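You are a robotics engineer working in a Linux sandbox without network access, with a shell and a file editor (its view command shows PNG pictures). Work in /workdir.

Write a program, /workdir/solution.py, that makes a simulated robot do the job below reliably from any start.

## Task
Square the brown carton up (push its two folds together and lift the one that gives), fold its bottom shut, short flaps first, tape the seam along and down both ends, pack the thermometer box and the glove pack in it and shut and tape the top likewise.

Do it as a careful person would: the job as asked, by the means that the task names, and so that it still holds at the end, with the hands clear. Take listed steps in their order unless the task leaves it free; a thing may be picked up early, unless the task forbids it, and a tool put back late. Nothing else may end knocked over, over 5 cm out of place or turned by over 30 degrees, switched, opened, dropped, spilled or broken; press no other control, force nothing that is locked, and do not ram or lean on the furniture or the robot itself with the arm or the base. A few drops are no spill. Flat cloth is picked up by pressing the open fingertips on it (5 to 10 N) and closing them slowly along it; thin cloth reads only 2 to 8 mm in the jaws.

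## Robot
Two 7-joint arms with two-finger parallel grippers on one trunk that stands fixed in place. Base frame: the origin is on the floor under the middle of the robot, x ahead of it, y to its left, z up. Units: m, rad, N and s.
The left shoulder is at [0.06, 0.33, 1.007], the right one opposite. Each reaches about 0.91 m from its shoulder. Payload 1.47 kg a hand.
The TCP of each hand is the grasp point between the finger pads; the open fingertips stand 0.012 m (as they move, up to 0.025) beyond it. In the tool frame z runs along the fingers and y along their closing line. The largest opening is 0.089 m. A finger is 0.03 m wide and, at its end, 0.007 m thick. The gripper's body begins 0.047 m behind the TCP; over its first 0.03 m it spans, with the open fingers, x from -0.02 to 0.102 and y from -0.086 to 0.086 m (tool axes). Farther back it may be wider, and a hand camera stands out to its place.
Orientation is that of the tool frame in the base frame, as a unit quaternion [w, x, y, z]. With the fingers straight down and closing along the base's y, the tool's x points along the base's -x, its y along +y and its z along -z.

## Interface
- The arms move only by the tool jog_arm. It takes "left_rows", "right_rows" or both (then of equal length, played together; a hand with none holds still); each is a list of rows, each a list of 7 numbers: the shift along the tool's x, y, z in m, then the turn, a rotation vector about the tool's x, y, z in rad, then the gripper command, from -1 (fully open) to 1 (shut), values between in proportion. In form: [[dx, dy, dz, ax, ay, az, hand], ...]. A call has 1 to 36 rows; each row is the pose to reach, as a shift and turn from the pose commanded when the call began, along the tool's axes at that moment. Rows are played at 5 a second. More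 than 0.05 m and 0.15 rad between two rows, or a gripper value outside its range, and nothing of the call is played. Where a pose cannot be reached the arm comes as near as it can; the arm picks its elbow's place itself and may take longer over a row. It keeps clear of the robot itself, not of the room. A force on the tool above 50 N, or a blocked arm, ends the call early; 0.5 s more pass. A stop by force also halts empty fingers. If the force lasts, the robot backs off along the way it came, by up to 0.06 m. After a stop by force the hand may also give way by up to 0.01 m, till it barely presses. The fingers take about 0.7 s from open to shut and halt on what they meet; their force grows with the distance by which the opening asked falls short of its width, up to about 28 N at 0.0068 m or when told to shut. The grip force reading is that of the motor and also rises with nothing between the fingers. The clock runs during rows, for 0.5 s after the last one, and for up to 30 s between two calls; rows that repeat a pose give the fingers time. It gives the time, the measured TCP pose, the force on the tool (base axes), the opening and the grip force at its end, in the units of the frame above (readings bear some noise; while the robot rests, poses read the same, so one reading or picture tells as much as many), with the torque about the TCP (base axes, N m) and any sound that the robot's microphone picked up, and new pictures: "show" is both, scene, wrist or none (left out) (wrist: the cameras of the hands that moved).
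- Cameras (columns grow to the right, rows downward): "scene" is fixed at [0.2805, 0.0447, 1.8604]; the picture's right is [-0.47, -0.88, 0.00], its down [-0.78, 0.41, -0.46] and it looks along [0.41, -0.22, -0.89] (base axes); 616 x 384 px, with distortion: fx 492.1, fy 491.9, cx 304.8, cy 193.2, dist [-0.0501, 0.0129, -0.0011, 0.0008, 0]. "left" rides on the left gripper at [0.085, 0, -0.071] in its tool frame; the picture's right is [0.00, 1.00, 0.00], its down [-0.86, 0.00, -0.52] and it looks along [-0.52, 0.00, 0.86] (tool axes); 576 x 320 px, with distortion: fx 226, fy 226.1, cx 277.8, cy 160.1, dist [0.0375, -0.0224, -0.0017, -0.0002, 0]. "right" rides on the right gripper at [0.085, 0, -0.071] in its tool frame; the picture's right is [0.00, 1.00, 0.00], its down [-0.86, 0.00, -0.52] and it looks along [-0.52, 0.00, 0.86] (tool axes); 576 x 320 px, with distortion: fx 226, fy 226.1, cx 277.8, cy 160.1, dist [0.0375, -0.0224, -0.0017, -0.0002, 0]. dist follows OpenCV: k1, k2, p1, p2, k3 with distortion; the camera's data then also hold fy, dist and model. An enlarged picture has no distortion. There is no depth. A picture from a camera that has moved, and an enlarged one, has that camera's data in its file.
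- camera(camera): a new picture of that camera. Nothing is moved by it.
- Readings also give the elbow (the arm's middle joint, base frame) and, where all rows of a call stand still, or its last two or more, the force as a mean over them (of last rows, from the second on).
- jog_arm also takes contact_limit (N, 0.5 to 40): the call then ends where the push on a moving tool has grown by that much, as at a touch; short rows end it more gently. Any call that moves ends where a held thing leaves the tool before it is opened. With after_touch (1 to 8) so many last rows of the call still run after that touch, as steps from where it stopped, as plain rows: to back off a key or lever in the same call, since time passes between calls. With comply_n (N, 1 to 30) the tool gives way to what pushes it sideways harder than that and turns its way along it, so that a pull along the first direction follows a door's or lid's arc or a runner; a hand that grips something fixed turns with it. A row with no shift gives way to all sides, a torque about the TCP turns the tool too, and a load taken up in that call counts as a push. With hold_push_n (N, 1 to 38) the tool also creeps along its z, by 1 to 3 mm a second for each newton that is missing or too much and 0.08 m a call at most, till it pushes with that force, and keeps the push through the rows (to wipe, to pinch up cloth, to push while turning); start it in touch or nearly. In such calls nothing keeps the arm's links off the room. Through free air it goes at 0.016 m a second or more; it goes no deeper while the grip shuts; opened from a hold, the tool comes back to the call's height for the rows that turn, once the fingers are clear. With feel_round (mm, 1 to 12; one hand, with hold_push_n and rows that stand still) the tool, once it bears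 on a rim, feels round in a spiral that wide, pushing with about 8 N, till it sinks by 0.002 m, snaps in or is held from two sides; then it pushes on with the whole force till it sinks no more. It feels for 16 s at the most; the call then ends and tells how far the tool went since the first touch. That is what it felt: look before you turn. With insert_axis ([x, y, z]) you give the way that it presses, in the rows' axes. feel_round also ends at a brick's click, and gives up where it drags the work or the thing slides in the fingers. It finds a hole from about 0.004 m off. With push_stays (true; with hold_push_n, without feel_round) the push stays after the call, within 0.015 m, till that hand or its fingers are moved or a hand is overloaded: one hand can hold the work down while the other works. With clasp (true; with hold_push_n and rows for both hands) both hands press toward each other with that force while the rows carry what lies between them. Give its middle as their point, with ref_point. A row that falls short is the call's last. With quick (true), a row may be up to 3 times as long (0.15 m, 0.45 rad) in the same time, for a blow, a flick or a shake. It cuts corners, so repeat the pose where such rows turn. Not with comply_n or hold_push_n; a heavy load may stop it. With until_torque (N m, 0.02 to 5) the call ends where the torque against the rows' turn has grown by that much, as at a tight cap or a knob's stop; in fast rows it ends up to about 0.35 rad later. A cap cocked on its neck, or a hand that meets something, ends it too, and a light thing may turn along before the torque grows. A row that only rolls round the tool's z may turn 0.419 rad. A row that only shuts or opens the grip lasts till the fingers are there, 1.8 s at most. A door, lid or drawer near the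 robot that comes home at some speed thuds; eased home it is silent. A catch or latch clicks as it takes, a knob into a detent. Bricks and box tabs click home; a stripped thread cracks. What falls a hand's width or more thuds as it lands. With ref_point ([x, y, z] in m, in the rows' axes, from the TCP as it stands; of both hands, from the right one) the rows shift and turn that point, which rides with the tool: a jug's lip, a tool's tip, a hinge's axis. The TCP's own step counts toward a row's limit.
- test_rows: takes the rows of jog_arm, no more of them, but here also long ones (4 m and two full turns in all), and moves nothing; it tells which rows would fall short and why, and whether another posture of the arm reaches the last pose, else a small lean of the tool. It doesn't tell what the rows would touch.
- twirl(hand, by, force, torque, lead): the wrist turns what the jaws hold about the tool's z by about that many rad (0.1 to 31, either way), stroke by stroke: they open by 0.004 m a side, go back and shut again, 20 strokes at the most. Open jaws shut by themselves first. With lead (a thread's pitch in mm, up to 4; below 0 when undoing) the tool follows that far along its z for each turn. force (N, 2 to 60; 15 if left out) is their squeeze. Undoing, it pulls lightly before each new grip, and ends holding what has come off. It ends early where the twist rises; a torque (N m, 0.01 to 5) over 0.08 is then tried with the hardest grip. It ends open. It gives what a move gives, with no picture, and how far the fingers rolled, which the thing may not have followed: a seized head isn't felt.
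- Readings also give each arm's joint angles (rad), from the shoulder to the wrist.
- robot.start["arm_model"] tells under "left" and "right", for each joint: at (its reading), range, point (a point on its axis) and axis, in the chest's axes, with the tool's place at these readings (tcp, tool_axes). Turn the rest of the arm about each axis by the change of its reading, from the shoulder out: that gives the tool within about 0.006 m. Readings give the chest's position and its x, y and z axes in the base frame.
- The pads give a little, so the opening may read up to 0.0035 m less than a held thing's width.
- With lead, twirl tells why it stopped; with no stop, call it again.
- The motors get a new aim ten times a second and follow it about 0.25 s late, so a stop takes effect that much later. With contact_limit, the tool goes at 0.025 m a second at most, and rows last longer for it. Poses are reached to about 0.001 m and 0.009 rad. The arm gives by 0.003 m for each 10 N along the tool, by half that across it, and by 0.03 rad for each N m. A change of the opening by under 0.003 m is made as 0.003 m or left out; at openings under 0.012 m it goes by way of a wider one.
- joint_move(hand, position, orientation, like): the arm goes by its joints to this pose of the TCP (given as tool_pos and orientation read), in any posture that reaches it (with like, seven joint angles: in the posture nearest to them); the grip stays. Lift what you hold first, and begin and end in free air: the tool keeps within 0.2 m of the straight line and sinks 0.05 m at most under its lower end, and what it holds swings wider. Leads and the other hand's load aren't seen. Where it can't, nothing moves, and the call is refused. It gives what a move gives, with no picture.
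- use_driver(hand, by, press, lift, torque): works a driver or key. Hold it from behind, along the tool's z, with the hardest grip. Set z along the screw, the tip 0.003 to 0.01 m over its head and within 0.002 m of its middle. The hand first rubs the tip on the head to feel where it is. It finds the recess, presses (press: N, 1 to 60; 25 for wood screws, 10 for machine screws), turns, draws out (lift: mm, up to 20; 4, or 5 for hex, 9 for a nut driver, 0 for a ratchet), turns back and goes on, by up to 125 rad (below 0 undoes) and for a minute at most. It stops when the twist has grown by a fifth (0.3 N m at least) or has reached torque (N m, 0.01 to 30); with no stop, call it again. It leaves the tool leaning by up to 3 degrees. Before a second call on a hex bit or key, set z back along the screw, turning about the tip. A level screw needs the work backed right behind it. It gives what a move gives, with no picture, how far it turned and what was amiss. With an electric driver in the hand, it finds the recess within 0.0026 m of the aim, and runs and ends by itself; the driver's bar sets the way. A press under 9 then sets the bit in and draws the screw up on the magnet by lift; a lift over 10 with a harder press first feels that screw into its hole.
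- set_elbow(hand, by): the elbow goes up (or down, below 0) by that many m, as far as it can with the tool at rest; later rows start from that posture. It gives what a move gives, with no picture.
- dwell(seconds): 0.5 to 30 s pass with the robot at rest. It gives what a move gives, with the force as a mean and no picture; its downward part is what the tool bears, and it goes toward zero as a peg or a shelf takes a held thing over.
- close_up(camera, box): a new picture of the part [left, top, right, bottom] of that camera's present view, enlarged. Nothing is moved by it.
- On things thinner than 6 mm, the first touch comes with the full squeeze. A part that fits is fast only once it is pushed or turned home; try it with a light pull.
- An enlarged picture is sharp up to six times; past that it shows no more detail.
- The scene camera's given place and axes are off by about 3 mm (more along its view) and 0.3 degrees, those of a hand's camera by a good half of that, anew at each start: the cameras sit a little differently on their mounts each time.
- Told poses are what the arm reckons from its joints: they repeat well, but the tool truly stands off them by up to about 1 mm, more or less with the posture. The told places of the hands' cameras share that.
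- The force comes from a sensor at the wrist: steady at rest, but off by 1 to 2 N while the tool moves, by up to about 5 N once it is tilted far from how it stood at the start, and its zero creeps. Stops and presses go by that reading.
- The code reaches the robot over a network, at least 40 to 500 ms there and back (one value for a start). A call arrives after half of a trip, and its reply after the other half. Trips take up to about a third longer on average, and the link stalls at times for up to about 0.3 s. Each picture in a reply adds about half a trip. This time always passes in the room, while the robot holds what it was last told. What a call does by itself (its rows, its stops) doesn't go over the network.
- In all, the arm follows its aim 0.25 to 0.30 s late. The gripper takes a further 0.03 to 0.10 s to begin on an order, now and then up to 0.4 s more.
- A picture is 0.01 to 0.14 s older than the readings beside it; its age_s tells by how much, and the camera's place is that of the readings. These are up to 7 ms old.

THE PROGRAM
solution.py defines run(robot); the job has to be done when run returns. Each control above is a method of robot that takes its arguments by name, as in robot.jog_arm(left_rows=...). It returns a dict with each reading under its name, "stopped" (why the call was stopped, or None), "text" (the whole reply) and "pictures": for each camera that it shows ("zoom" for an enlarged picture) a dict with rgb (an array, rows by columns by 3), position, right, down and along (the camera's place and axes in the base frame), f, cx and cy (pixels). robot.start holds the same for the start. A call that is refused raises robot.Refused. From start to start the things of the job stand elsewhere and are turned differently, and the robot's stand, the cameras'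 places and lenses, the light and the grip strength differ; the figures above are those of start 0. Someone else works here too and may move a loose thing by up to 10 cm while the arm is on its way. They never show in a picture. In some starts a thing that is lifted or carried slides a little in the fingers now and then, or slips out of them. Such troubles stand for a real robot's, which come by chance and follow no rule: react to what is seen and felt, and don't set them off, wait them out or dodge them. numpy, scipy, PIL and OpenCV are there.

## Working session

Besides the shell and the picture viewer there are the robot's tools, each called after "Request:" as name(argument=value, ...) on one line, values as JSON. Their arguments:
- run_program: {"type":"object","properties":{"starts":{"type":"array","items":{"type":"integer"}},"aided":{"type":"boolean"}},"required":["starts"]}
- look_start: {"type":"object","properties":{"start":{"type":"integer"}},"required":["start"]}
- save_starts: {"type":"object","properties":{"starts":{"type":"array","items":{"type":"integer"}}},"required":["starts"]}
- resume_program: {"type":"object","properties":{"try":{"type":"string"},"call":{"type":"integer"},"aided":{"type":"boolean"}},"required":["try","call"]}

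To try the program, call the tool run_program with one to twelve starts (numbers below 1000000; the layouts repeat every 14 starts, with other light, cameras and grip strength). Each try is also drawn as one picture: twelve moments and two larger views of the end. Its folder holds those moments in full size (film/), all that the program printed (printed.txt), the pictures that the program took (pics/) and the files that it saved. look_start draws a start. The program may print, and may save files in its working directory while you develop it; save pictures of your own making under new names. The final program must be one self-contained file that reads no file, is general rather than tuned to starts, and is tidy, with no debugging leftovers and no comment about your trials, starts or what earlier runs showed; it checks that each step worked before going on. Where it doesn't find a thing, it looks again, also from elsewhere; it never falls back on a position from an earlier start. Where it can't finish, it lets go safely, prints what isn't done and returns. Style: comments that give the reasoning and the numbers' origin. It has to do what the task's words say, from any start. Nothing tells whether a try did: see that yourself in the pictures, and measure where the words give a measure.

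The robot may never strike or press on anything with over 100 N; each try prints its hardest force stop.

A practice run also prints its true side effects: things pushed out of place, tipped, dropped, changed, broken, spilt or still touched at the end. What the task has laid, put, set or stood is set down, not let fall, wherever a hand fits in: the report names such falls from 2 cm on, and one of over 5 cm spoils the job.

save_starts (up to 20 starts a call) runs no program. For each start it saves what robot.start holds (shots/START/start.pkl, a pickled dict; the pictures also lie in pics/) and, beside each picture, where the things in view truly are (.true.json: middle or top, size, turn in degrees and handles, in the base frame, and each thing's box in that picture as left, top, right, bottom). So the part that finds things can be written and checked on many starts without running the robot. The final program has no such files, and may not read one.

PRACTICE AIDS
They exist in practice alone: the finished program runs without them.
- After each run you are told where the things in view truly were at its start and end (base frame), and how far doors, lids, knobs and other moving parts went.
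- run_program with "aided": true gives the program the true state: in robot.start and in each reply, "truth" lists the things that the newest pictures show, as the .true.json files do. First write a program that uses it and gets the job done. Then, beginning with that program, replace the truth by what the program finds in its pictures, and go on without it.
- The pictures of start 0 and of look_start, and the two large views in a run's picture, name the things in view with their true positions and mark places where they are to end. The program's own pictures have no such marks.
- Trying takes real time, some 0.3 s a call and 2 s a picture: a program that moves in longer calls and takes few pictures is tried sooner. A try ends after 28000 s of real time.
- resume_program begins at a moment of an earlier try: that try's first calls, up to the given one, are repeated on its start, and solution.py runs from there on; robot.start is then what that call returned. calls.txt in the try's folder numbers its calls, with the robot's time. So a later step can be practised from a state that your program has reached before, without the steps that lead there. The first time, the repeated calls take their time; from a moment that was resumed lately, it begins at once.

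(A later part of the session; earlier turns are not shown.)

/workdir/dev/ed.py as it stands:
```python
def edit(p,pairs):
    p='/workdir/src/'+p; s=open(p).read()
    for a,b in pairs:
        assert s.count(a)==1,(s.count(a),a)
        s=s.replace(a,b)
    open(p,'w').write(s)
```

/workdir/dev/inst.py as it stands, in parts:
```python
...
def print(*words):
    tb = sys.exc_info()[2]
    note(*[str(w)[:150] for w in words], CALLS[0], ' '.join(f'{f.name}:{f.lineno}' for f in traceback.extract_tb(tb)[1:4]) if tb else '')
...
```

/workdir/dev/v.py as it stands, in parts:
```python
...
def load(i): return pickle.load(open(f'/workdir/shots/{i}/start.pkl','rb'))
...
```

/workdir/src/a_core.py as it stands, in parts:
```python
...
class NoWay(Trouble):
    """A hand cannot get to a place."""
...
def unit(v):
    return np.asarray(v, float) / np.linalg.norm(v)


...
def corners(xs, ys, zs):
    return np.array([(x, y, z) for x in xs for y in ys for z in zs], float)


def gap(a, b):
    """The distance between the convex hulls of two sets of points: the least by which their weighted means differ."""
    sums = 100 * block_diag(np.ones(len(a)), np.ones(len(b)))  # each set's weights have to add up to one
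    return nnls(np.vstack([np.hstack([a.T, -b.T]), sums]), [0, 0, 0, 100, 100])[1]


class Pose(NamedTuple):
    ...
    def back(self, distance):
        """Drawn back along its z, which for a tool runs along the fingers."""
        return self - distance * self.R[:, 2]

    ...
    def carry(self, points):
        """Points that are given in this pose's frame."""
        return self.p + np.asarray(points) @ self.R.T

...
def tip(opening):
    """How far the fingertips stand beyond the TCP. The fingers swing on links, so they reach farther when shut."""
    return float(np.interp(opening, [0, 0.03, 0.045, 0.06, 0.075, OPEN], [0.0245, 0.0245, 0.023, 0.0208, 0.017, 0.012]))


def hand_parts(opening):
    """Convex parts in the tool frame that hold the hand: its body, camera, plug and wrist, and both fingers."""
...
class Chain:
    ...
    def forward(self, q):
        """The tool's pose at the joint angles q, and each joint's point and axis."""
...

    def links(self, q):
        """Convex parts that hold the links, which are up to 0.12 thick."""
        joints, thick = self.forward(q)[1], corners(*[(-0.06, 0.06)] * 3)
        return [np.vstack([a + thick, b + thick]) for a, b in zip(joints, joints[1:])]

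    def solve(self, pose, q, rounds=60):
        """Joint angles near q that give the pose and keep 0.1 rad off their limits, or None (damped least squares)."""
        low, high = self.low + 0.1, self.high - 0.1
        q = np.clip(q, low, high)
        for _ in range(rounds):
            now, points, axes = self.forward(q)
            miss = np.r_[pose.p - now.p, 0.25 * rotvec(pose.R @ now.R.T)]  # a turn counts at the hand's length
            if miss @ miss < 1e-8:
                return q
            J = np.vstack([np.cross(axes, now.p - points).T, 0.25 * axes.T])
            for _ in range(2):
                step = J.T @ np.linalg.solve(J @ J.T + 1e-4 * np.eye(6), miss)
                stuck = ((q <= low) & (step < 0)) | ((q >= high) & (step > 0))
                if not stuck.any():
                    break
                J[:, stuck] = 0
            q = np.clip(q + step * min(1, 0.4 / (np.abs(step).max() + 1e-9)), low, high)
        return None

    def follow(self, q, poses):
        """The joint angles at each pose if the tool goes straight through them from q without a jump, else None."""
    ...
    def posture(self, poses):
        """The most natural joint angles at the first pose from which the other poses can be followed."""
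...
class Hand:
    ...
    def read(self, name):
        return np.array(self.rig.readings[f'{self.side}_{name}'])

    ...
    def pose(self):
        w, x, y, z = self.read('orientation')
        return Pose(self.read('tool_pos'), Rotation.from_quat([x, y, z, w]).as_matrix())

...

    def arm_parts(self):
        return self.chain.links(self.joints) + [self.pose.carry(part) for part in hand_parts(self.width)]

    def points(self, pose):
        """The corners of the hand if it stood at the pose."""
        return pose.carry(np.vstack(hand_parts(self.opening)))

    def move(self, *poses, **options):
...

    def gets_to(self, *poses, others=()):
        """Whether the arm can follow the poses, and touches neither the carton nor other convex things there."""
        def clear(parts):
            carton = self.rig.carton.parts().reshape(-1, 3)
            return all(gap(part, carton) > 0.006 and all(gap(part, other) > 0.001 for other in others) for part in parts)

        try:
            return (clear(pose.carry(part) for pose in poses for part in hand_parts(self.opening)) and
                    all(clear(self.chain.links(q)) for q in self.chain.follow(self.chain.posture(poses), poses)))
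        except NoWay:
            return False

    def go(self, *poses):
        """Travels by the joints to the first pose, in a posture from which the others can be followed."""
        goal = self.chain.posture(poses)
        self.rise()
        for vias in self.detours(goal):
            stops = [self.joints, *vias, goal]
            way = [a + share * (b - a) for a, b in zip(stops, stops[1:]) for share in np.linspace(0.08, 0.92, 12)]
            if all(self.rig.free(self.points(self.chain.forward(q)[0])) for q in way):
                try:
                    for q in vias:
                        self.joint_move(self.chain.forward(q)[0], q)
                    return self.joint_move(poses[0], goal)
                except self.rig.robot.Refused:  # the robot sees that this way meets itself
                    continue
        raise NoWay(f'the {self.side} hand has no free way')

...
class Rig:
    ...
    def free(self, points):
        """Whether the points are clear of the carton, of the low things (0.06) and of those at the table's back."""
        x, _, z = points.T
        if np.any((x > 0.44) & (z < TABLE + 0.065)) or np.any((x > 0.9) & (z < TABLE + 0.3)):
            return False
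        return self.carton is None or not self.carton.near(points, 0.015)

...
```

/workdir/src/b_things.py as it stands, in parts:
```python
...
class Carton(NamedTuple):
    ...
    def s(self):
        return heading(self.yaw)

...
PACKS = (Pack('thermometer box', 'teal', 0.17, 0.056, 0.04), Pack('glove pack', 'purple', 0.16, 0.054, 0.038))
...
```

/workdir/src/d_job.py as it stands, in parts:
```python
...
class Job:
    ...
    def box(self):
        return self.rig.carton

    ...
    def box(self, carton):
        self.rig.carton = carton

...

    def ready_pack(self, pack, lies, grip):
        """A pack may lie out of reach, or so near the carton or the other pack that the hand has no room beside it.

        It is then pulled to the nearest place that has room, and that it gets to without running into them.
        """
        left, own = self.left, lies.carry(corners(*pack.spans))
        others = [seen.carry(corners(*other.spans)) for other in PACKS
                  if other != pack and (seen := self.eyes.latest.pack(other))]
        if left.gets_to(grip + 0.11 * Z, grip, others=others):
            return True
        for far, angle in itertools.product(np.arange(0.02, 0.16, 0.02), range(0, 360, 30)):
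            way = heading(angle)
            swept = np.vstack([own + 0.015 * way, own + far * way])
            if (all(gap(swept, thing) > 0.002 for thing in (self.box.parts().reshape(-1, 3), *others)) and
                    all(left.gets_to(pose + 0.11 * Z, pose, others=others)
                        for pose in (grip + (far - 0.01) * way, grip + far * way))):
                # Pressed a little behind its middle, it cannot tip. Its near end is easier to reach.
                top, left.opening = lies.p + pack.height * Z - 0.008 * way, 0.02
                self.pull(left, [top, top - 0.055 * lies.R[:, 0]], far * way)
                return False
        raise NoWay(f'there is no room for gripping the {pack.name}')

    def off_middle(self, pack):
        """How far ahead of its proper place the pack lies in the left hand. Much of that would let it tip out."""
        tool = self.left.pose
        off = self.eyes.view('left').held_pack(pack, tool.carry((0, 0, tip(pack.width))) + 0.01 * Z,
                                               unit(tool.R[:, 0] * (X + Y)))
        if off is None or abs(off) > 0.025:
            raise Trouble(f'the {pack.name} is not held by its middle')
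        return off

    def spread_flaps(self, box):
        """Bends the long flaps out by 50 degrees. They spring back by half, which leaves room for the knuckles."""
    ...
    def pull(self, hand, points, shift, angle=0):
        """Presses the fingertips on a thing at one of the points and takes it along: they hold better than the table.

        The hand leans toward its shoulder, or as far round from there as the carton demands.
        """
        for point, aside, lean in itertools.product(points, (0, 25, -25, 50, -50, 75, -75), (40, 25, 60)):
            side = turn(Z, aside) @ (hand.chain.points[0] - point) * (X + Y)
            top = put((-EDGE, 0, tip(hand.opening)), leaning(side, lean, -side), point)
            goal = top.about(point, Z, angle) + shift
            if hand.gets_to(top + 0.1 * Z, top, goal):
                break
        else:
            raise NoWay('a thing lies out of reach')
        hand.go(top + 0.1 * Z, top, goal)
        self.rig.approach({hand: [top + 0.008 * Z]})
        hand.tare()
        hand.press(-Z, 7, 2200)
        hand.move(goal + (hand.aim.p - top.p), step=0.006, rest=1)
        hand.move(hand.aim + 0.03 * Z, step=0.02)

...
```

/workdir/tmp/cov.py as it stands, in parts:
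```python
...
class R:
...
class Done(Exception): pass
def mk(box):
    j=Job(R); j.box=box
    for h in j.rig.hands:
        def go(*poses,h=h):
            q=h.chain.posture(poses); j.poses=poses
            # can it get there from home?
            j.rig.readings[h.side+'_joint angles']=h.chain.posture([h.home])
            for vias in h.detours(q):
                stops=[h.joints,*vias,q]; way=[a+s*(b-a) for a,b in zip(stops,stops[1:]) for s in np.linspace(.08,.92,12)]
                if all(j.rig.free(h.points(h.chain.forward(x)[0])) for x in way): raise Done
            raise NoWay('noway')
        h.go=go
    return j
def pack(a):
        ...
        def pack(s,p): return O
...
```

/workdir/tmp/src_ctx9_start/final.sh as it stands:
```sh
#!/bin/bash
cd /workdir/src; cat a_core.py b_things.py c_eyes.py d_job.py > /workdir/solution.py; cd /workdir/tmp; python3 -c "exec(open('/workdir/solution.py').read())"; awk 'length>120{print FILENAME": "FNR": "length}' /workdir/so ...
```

```bash
cd /workdir/src; cat >> ../dev/ed.py <<'E'
def cut(f,a,b,new):
    f='/workdir/src/'+f; s=open(f).read(); i=s.index(a); j=s.index(b,i); open(f,'w').write(s[:i]+new+s[j:])
E
cat > /tmp/e.py <<'E'
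exec(open('/workdir/dev/ed.py').read())
cut('a_core.py','    def links(self','    def solve(','''    def links(self, q):
        """The two ends of each link."""
        joints = self.forward(q)[1]
        return np.stack([joints[:-1], joints[1:]], axis=1)

''')
cut('a_core.py','    def arm_parts(self):','    def points(self, pose):','''    def arm_parts(self):
        """Convex parts that hold the whole arm, whose links are up to 0.12 thick."""
        thick = corners(*[(-0.06, 0.06)] * 3)
        return ([np.vstack([a + thick, b + thick]) for a, b in self.chain.links(self.joints)] +
                [self.pose.carry(part) for part in hand_parts(self.width)])

''')
cut('a_core.py','    def gets_to(self','    def go(self','''    def gets_to(self, *poses, others=()):
        """Whether the arm can go to the first pose and follow the rest, clear of the carton and other convex things."""
        carton = self.rig.carton.parts().reshape(-1, 3)
        parts = [pose.carry(part) for pose in poses for part in hand_parts(self.opening)]
        if (not self.rig.free(self.points(poses[0])) or any(gap(part, carton) < 0.005 for part in parts) or
                any(gap(part, other) < 0.001 for part in parts for other in others)):
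            return False
        try:
            postures = self.chain.follow(self.chain.posture(poses), poses)
        except NoWay:
            return False
        return all(gap(link, carton) > 0.055 for q in postures for link in self.chain.links(q))

''')
cut('d_job.py','    def ready_pack(','    def off_middle(','''    def ready_pack(self, pack, lies, grip):
        """A pack may lie out of reach, or so near the carton or the other pack that the hand has no room beside it.

        It is then pulled to the nearest place that has room. If it is hemmed in, the other one is pulled aside.
        """
        own, other = lies.carry(corners(*pack.spans)), PACKS[pack == PACKS[0]]
        beside = self.eyes.latest.pack(other)
        others = [] if beside is None else [beside.carry(corners(*other.spans))]

        def room(shift):
            return self.left.gets_to(grip + shift + 0.11 * Z, grip + shift, others=others)

        if room(0):
            return True
        for far, way in itertools.product(np.arange(0.02, 0.16, 0.02), map(heading, range(0, 360, 30))):
            swept, (x, y, _) = np.vstack([own + 0.015 * way, own + far * way]), lies.p + far * way
            if (self.edge + 0.07 < x < 0.83 and y < 0.17 and  # farther off are things that are none of this job's
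                    all(gap(swept, thing) > 0.002 for thing in (self.box.parts().reshape(-1, 3), *others)) and
                    room(far * way) and room((far - 0.01) * way)):
                self.pull_pack(pack, lies, far * way)
                return False
        if beside is None or beside.p[1] > 0.13:
            raise NoWay(f'there is no room for gripping the {pack.name}')
        self.pull_pack(other, beside, 0.04 * Y)
        return False

    def pull_pack(self, pack, lies, shift):
        """Pressed a little behind its middle, a pack cannot tip. Its near end is easier to reach."""
        top, self.left.opening = lies.p + pack.height * Z - 0.008 * unit(shift), 0.02
        self.pull(self.left, [top, top - 0.055 * lies.R[:, 0]], shift)

''')
edit('d_job.py',[("""            if hand.gets_to(top + 0.1 * Z, top, goal):
                break
""","""            away = top.back(0.13) if lean > 45 else top + 0.1 * Z
            if hand.gets_to(away, top, goal):
                break
"""),("hand.go(top + 0.1 * Z, top, goal)","hand.go(away, top, goal)"),("(40, 25, 60)","(40, 25, 50, 65)")])
E
python3 /tmp/e.py; cd ../tmp; sed -i 's/j=Job(R); j.box=box/j=Job(R); j.box=box; j.edge=box.centre[0]-.095/; s/except Done: return .%2d.%round(100\*np.linalg.norm(j.poses\[2\].p-j.poses\[1\].p))/except Done: return " o" if O and np.linalg.norm(j.poses[1].p[1]-O.p[1])<.03 else "%2d"%round(100*np.linalg.norm(j.poses[2].p-j.poses[1].p))/' cov.py; cat > cov2.py <<'E'
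exec(open('/workdir/tmp/cov.py').read().split("if __name__")[0])
import json
for i in range(14):
    T={}
    for cam in ('scene','left','right'):
        d=json.load(open(f'/workdir/shots/{i}/pics/000_{cam}.true.json')); T.update({t['name']:t for t in (d if isinstance(d,list) else d.get('things',d))})
    a,b=T['thermometer box'],T['glove pack']; t=time.time()
    print(i,a['centre'][:2],a['yaw'],b['centre'][:2],[pack((*a['centre'][:2],a['yaw'],cx,(*b['centre'][:2],b['yaw']))) for cx in (.595,.605,.635)],'%.1f'%(time.time()-t),flush=True)
E
export OMP_NUM_THREADS=1 OPENBLAS_NUM_THREADS=1; timeout 560 python3 cov2.py
```

```text
0 [0.76, 0.0] -21.0 [0.741, 0.105] [' .', ' .', ' .'] 1.1
1 [0.79, -0.027] 3.0 [0.735, 0.07] [' .', ' .', ' .'] 1.2
2 [0.753, 0.037] -5.0 [0.705, 0.139] [' .', ' .', ' .'] 0.9
3 [0.724, -0.011] 2.0 [0.624, 0.112] [' .', ' .', ' 2'] 1.1
4 [0.649, 0.009] 4.0 [0.721, 0.098] [' 2', ' 2', ' 6'] 2.0
5 [0.73, 0.013] -6.0 [0.664, 0.148] [' .', ' .', ' .'] 0.9
6 [0.674, 0.044] -2.0 [0.681, 0.152] [' .', ' .', ' .'] 0.9
7 [0.728, 0.04] 4.0 [0.642, 0.145] [' .', ' .', ' .'] 0.9
8 [0.79, 0.02] 9.0 [0.709, 0.128] [' .', ' .', ' .'] 0.9
9 [0.758, 0.021] -20.0 [0.666, 0.14] [' .', ' .', ' .'] 0.9
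10 [0.718, 0.023] 9.0 [0.602, 0.13] [' .', ' .', ' .'] 0.9
11 [0.63, 0.018] -16.0 [0.759, 0.149] [' .', ' .', ' .'] 1.0
12 [0.717, -0.015] -2.0 [0.607, 0.127] [' .', ' .', ' 2'] 1.0
13 [0.783, -0.018] -6.0 [0.729, 0.118] [' .', ' .', ' .'] 1.3
```

```bash
cd /workdir/src && ls -la && wc -l *.py && cat final.sh mk.sh && cat ../tmp/x.py && cat ../dev/res.py
```

```text
total 108
drwxr-xr-x 3 agent agent  4096 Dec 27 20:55 .
drwxr-xr-x 9 agent agent  4096 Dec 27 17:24 ..
-rw-r--r-- 1 agent agent 20570 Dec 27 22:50 a_core.py
-rw-r--r-- 1 agent agent  6229 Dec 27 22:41 b_things.py
-rw-r--r-- 1 agent agent 15784 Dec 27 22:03 c_eyes.py
-rw-r--r-- 1 agent agent 37095 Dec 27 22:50 d_job.py
-rwxr-xr-x 1 agent agent   242 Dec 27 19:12 final.sh
-rwxr-xr-x 1 agent agent   218 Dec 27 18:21 mk.sh
drwxr-xr-x 2 agent agent  4096 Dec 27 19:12 old
  462 a_core.py
  126 b_things.py
  283 c_eyes.py
  685 d_job.py
 1556 total
#!/bin/bash
cd /workdir/src; cat a_core.py b_things.py c_eyes.py d_job.py > /workdir/solution.py; cd /workdir/tmp; python3 -c "exec(open('/workdir/solution.py').read())"; awk 'length>120{print FILENAME": "FNR": "length}' /workdir/solution.py
#!/bin/bash
cd /workdir/src; cat a_core.py b_things.py c_eyes.py d_job.py ../dev/inst.py "$@" ../dev/s6.py ../dev/tail.py > /workdir/solution.py; cd /workdir/tmp; python3 -c "exec(open('/workdir/solution.py').read())"
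RES=(6, UPRIGHT, (47,88,47,88), 0.51)
_j2 = Job.__init__
def j2(self, robot):
    _j2(self, robot); self.box = self.box._replace(centre=np.array([0.596,-0.18,TABLE]), yaw=160)
    self.gun_place = resting_gun((0.693,-0.552), 11, 0)
Job.__init__ = j2
# resume support: RES = (first step, deck, flaps, edge)
_jinit = Job.__init__
def jinit(self, robot):
    _jinit(self, robot); FIRST[0] = RES[0]; self.edge = RES[3]
    self.box = Carton(np.array([0.605, -0.19, TABLE]), 154, RES[1], 90, RES[2]); JOB.append(self)
    for h in self.rig.hands: h.tare()
JOB = []; Job.__init__ = jinit
```

```bash
cd /workdir/src && cat a_core.py
```

```text
"""Squares a flat carton up, shuts and tapes its bottom, packs two things in it, and shuts and tapes its top.

The job is a list of steps. Each step first looks at the carton and tells whether its aim is reached; if not, it does
the next thing toward it and is called again. So a thing that was moved, a grip that slipped and a flap that sprang
back are all met in the same way: the hands let go, look, and go on from what is there.

Lengths are in m and forces in N. Angles are in degrees, except those of the joints and of Pose.apart.
"""
import itertools
import math
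import re
from typing import NamedTuple

import cv2
import numpy as np
from scipy.linalg import block_diag
from scipy.ndimage import binary_fill_holes
from scipy.optimize import nnls
from scipy.spatial.transform import Rotation

X, Y, Z = np.eye(3)
TABLE = 0.72  # height of the table top
OPEN, SHUT = 0.0887, 0.0  # openings of the jaws
CAMERA = np.array([0.085, 0, -0.071])  # a hand's camera, in the tool frame


class Trouble(Exception):
    """Something did not work."""


class NoWay(Trouble):
    """A hand cannot get to a place."""


# ------------------------------------------------------------------------------------------------------------
# Geometry
# ------------------------------------------------------------------------------------------------------------

def sin(degrees):
    return math.sin(math.radians(degrees))


def cos(degrees):
    return math.cos(math.radians(degrees))


def unit(v):
    return np.asarray(v, float) / np.linalg.norm(v)


def turn(axis, degrees):
    return Rotation.from_rotvec(unit(axis) * np.radians(degrees)).as_matrix()


def rotvec(R):
    return cv2.Rodrigues(R)[0].ravel()


def heading(degrees):
    return np.array([cos(degrees), sin(degrees), 0.0])


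def frame(z, x):
    """Axes with the given z, and with their x as near to the given x as can be."""
    z = unit(z)
    x = unit(x - z * (z @ x))
    return np.column_stack([x, np.cross(z, x), z])


def leaning(toward, degrees, camera):
    """Tool axes with the fingers down, the wrist leaning toward one side and the camera (tool x) toward another."""
    return frame(-Z * cos(degrees) - unit(toward) * sin(degrees), camera)


def corners(xs, ys, zs):
    return np.array([(x, y, z) for x in xs for y in ys for z in zs], float)


def gap(a, b):
    """The distance between the convex hulls of two sets of points: the least by which their weighted means differ."""
    sums = 100 * block_diag(np.ones(len(a)), np.ones(len(b)))  # each set's weights have to add up to one
    return nnls(np.vstack([np.hstack([a.T, -b.T]), sums]), [0, 0, 0, 100, 100])[1]


class Pose(NamedTuple):
    """A place p with axes, which are the columns of R. Adding a vector shifts it."""
    p: np.ndarray
    R: np.ndarray

    def __add__(self, shift):
        return Pose(self.p + shift, self.R)

    def __sub__(self, shift):
        return Pose(self.p - shift, self.R)

    def back(self, distance):
        """Drawn back along its z, which for a tool runs along the fingers."""
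        return self - distance * self.R[:, 2]

    def about(self, centre, axis, degrees):
        Q = turn(axis, degrees)
        return Pose(centre + Q @ (self.p - centre), Q @ self.R)

    def toward(self, other, share):
        return Pose(self.p + share * (other.p - self.p),
                    self.R @ cv2.Rodrigues(share * rotvec(self.R.T @ other.R))[0])

    def apart(self, other):
        """The distance and the angle (rad) to another pose."""
        return np.linalg.norm(other.p - self.p), np.linalg.norm(rotvec(self.R.T @ other.R))

    def carry(self, points):
        """Points that are given in this pose's frame."""
        return self.p + np.asarray(points) @ self.R.T

    def holding(self, inner):
        """A pose that is given in this pose's frame."""
        return Pose(self.carry(inner.p), self.R @ inner.R)


def put(point, R, on):
    """The tool pose with axes R that brings the tool's own point to the place on."""
    return Pose(on - R @ np.asarray(point, float), R)


# ------------------------------------------------------------------------------------------------------------
# The robot
# ------------------------------------------------------------------------------------------------------------

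EDGE = 0.016  # from a finger's middle to its edge, along the tool's x; a leaning finger touches with that edge


def tip(opening):
    """How far the fingertips stand beyond the TCP. The fingers swing on links, so they reach farther when shut."""
    return float(np.interp(opening, [0, 0.03, 0.045, 0.06, 0.075, OPEN], [0.0245, 0.0245, 0.023, 0.0208, 0.017, 0.012]))


def hand_parts(opening):
    """Convex parts in the tool frame that hold the hand: its body, camera, plug and wrist, and both fingers."""
    half, end = opening / 2, tip(opening)
    knuckle = 0.064 + 0.25 * opening  # 0.086 when open
    finger = ((half, -0.03), (half, end), (half + 0.007, end), (half + 0.034, end - 0.06),
              (knuckle, -0.065), (0, -0.075))
    return [corners((-0.037, 0.037), (-0.05, 0.05), (-0.075, -0.155)),
            corners((0.08, 0.115), (-0.02, 0.02), (-0.07, -0.10)),
            corners((-0.057, -0.03), (-0.017, 0.017), (-0.083, -0.118)),
            corners((-0.04, 0.04), (-0.04, 0.04), (-0.155, -0.29)),
            *(np.array([(x, side * y, z) for x in (-EDGE, EDGE) for y, z in finger]) for side in (-1, 1))]


class Chain:
    """An arm's kinematics. They serve to begin each stroke in a posture in which no joint will run into its limit."""

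    NATURAL = np.array([0, 0.3, 0, 1.3, 0, 1.0, 0])  # elbow and wrist bent, the rolls in the middle of their ranges

    def __init__(self, start, side):
        model = start['arm_model'][side]
        self.chest = Pose(np.array(start['chest position']), np.array(start['chest axes']).T)
        self.at, self.points = np.array(model['at']), np.array(model['point'])
        self.low, self.high = np.array(model['range']).T
        self.axes = np.array([unit(a) for a in model['axis']])
        self.tool = Pose(np.array(model['tcp']), Rotation.from_matrix(np.array(model['tool_axes']).T).as_matrix())

    def forward(self, q):
        """The tool's pose at the joint angles q, and each joint's point and axis."""
        shift, R = self.chest
        points, axes = np.empty((7, 3)), np.empty((7, 3))
        for i, angle in enumerate(q - self.at):
            points[i], axes[i] = R @ self.points[i] + shift, R @ self.axes[i]
            R = R @ cv2.Rodrigues(self.axes[i] * angle)[0]
            shift = points[i] - R @ self.points[i]
        return Pose(R @ self.tool.p + shift, R @ self.tool.R), points, axes

    def links(self, q):
        """The two ends of each link."""
        joints = self.forward(q)[1]
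        return np.stack([joints[:-1], joints[1:]], axis=1)

    def solve(self, pose, q, rounds=60):
        """Joint angles near q that give the pose and keep 0.1 rad off their limits, or None (damped least squares)."""
        low, high = self.low + 0.1, self.high - 0.1
        q = np.clip(q, low, high)
        for _ in range(rounds):
            now, points, axes = self.forward(q)
            miss = np.r_[pose.p - now.p, 0.25 * rotvec(pose.R @ now.R.T)]  # a turn counts at the hand's length
            if miss @ miss < 1e-8:
                return q
            J = np.vstack([np.cross(axes, now.p - points).T, 0.25 * axes.T])
            for _ in range(2):
                step = J.T @ np.linalg.solve(J @ J.T + 1e-4 * np.eye(6), miss)
                stuck = ((q <= low) & (step < 0)) | ((q >= high) & (step > 0))
                if not stuck.any():
                    break
                J[:, stuck] = 0
            q = np.clip(q + step * min(1, 0.4 / (np.abs(step).max() + 1e-9)), low, high)
        return None

    def follow(self, q, poses):
        """The joint angles at each pose if the tool goes straight through them from q without a jump, else None."""
        postures, last = [], self.forward(q)[0]
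        for pose in poses:
            distance, angle = last.apart(pose)
            count = int(max(distance / 0.05, angle / 0.2)) + 1
            for k in range(1, count + 1):
                new = self.solve(last.toward(pose, k / count), q, 25)
                if new is None or np.abs(new - q).max() > 0.8:
                    return None
                q = new
            postures.append(q)
            last = pose
        return np.array(postures)

    def posture(self, poses):
        """The most natural joint angles at the first pose from which the other poses can be followed."""
        seeds = self.NATURAL + np.random.default_rng(0).normal(size=(20, 7)) * [0.5, 0.3, 0.5, 0.4, 1.2, 0.6, 1.5]
        best, lowest = None, np.inf
        for seed in seeds:
            q = self.solve(poses[0], seed)
            path = None if q is None else self.follow(q, poses)
            if path is not None:
                cost = np.mean(((path - self.NATURAL) * [1, 1, 1, 0.5, 0.5, 0.5, 0.4]) ** 2)
                if cost < lowest:
                    best, lowest = q, cost
        if best is None:
            raise NoWay('a place is out of reach')
        return best


class Hand:
    """One arm. aim is the pose last commanded; the tool stands off it by as much as the arm gives to a push."""

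    def __init__(self, rig, side):
        self.rig, self.side = rig, side
        self.chain = Chain(rig.robot.start, side)
        self.aim, self.opening = self.pose, self.width
        self.zero = np.zeros(3)
        self.holds, self.held_width = None, 0.0  # the name and width of what is between the fingers
        self.way_back = []  # poses by which a thing that is carried gets back to the table
        # High, beside the trunk and short of the table: out of the other arm's way and of the cameras' views.
        self.home = Pose(np.array([0.36, 0.42 if side == 'left' else -0.42, 1.08]), frame(-Z, -X))

    def read(self, name):
        return np.array(self.rig.readings[f'{self.side}_{name}'])

    @property
    def pose(self):
        w, x, y, z = self.read('orientation')
        return Pose(self.read('tool_pos'), Rotation.from_quat([x, y, z, w]).as_matrix())

    @property
    def width(self):
        return float(self.read('grip_width'))

    @property
    def joints(self):
        return self.read('joint angles')

    @property
    def force(self):
        return self.read('wrist_force') - self.zero

    def tare(self):
        """The force sensor's zero creeps and changes with the tilt, so it is taken anew before each touch."""
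        self.zero = self.read('wrist_force')

    def arm_parts(self):
        """Convex parts that hold the whole arm, whose links are up to 0.12 thick."""
        thick = corners(*[(-0.06, 0.06)] * 3)
        return ([np.vstack([a + thick, b + thick]) for a, b in self.chain.links(self.joints)] +
                [self.pose.carry(part) for part in hand_parts(self.width)])

    def points(self, pose):
        """The corners of the hand if it stood at the pose."""
        return pose.carry(np.vstack(hand_parts(self.opening)))

    def move(self, *poses, **options):
        return self.rig.move({self: poses}, **options)

    def jaws(self, opening):
        self.opening, self.holds = opening, None
        self.move(self.aim, rest=3)  # four rows last 0.8 s; the fingers take 0.7 s

    def grip(self, name, width, tolerance):
        """Shuts the jaws; tells whether they have halted on something of that width."""
        self.jaws(SHUT)
        if abs(self.width - width) < tolerance:
            self.holds, self.held_width = name, self.width
        return self.holds is not None

    def touch(self, goal, force=3.0):
        """Goes slowly toward the goal; tells whether it has met something on the way."""
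        return self.move(goal, step=0.003, contact_limit=force)

    def press(self, way, force, stiffness=1500.0):
        """Advances till the tool pushes along way with that force; stiffness (N/m) is that of arm and work together."""
        start = self.aim
        for _ in range(9):
            missing = force + self.force @ way
            if abs(missing) < 0.12 * force:
                return
            goal = self.aim + way * np.clip(missing / stiffness, -0.008, 0.008)
            if (goal.p - start.p) @ way > 0.03:
                raise Trouble(f'the {self.side} hand finds nothing firm to press on')
            self.move(goal, step=0.003, rest=2)

    def rise(self):
        """Goes straight up till the hand is clear of the things on the table, and sets the jaws."""
        height = next((up for up in np.arange(0, 0.2, 0.01) if self.rig.free(self.points(self.aim + up * Z))), 0.2)
        if height or abs(self.width - self.opening) > 0.005:
            self.move(self.aim + height * Z, rest=2)

    def gets_to(self, *poses, others=()):
        """Whether the arm can go to the first pose and follow the rest, clear of the carton and other convex things."""
        carton = self.rig.carton.parts().reshape(-1, 3)
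        parts = [pose.carry(part) for pose in poses for part in hand_parts(self.opening)]
        if (not self.rig.free(self.points(poses[0])) or any(gap(part, carton) < 0.005 for part in parts) or
                any(gap(part, other) < 0.001 for part in parts for other in others)):
            return False
        try:
            postures = self.chain.follow(self.chain.posture(poses), poses)
        except NoWay:
            return False
        return all(gap(link, carton) > 0.055 for q in postures for link in self.chain.links(q))

    def go(self, *poses):
        """Travels by the joints to the first pose, in a posture from which the others can be followed."""
        goal = self.chain.posture(poses)
        self.rise()
        for vias in self.detours(goal):
            stops = [self.joints, *vias, goal]
            way = [a + share * (b - a) for a, b in zip(stops, stops[1:]) for share in np.linspace(0.08, 0.92, 12)]
            if all(self.rig.free(self.points(self.chain.forward(q)[0])) for q in way):
                try:
                    for q in vias:
                        self.joint_move(self.chain.forward(q)[0], q)
                    return self.joint_move(poses[0], goal)
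                except self.rig.robot.Refused:  # the robot sees that this way meets itself
                    continue
        raise NoWay(f'the {self.side} hand has no free way')

    def detours(self, goal):
        """Lists of postures to pass on the way to the goal: none, then ever higher and nearer ones, then home."""
        yield []
        here, there = self.chain.forward(self.joints)[0], self.chain.forward(goal)[0]
        for shift in (0.08 * Z, 0.16 * Z - 0.05 * X, 0.2 * Z - 0.15 * X):
            vias = []
            for share in (0.33, 0.67):
                q = self.joints + share * (goal - self.joints)
                vias.append(self.chain.solve(Pose(here.toward(there, share).p + shift, self.chain.forward(q)[0].R), q))
            if all(q is not None for q in vias):
                yield vias
        yield [self.chain.posture([self.home])]

    def joint_move(self, pose, like):
        x, y, z, w = Rotation.from_matrix(pose.R).as_quat().tolist()
        reply = self.rig.take(self.rig.robot.joint_move(hand=self.side, position=pose.p.tolist(),
                                                        orientation=[w, x, y, z], like=like.tolist()))
        self.aim = self.pose if reply['stopped'] else pose
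        if reply['stopped']:
            raise Trouble(reply['stopped'])

    def park(self):
        if np.linalg.norm(self.aim.p - self.home.p) > 0.02:
            self.go(self.home)

    def swing(self, *poses):
        """Carries a load straight to the first pose, for a posture from which the others can be followed.

        Through a large turn the tool goes as the joints would take it, since the shortest turn may meet their limits.
        """
        way = []
        if self.aim.apart(poses[0])[1] > 1:
            start, goal = self.joints, self.chain.posture(poses)
            way = [Pose(self.aim.toward(poses[0], share).p, self.chain.forward(start + share * (goal - start))[0].R)
                   for share in np.linspace(0, 1, 13)[1:-1]]
        self.move(*way, poses[0])


class Rig:
    """Both arms, the newest readings, and the carton as it was last seen or left."""

    def __init__(self, robot):
        self.robot, self.readings = robot, dict(robot.start)
        self.carton = None
        self.hands = self.left, self.right = Hand(self, 'left'), Hand(self, 'right')

    def take(self, reply):
        self.readings.update(reply)
        return reply

    def tare(self):
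        for hand in self.hands:
            hand.tare()

    def free(self, points):
        """Whether the points are clear of the carton, of the low things (0.06) and of those at the table's back."""
        x, _, z = points.T
        if np.any((x > 0.44) & (z < TABLE + 0.065)) or np.any((x > 0.9) & (z < TABLE + 0.3)):
            return False
        return self.carton is None or not self.carton.near(points, 0.015)

    def move(self, goals, step=0.04, rest=0, **options):
        """Moves the hands together, straight through their lists of poses; tells whether a contact limit ended it.

        A row lasts 0.2 s and goes step at most; rest more rows stand still, so that the force is read at rest.
        """
        rows = {hand: [] for hand in goals}
        last = {hand: hand.aim for hand in goals}
        for k in range(max(map(len, goals.values()))):
            ahead = {hand: poses[min(k, len(poses) - 1)] for hand, poses in goals.items()}
            spans = [last[hand].apart(ahead[hand]) for hand in goals]
            count = max(1, *(math.ceil(max(way / step, angle / min(0.12, 12 * step))) for way, angle in spans))
            for hand in goals:
                rows[hand] += [last[hand].toward(ahead[hand], i / count) for i in range(1, count + 1)]
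            last = ahead
        return self.play({hand: rows[hand] + [last[hand]] * rest for hand in goals}, options)

    def approach(self, goals, force=8):
        """Moves slowly into a place that ought to be free, and backs out if it is not."""
        starts = {hand: [hand.aim] for hand in goals}
        if self.move(goals, step=0.005, rest=2, contact_limit=force):
            self.move(starts, step=0.02)
            raise Trouble('something is in the way')

    def play(self, rows, options):
        """Plays lists of poses of equal length, 36 to a call."""
        while any(rows.values()):
            reply = self.take(self.robot.jog_arm(**options, **{
                f'{hand.side}_rows': [[*(hand.aim.R.T @ (pose.p - hand.aim.p)).tolist(),
                                       *rotvec(hand.aim.R.T @ pose.R).tolist(),
                                       max(-1.0, 1 - 2 * hand.opening / OPEN)] for pose in poses[:36]]
                for hand, poses in rows.items()}))
            stop, played = reply['stopped'] or '', 36
            short = [key for key in reply if key.startswith(('left hand', 'right hand'))]  # rows that fell short
            # A stop makes both hands aim at where they are, which would end the press of one that is not moving.
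            pressing = {hand: [hand.aim] for hand in self.hands
                        if stop and hand not in rows and hand.aim.apart(hand.pose)[0] > 0.002}
            for hand in self.hands:
                if stop or any(key.startswith(hand.side) for key in short):
                    hand.aim = hand.pose
                elif hand in rows:
                    hand.aim = rows[hand][:36][-1]
            if pressing:
                self.move(pressing, rest=1)
            self.check_loads()
            if short:
                raise NoWay(f'{short[0]}: {reply[short[0]]}')
            if 'left the tool' in stop:  # also said of empty fingers that come away from what they pressed on
                played = int(re.search(r'row (\d+)', stop).group(1)) if 'row ' in stop else 36
            elif stop and 'contact_limit' in options:
                return True
            elif stop:
                raise Trouble(stop)
            rows = {hand: poses[played:] for hand, poses in rows.items()}
        return False

    def check_loads(self):
        """The jaws go on shutting when what they held is gone."""
        for hand in self.hands:
            if hand.holds and hand.width < 0.4 * hand.held_width:
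                name, hand.holds = hand.holds, None
                raise Trouble(f'the {name} has slipped out of the {hand.side} hand')
```

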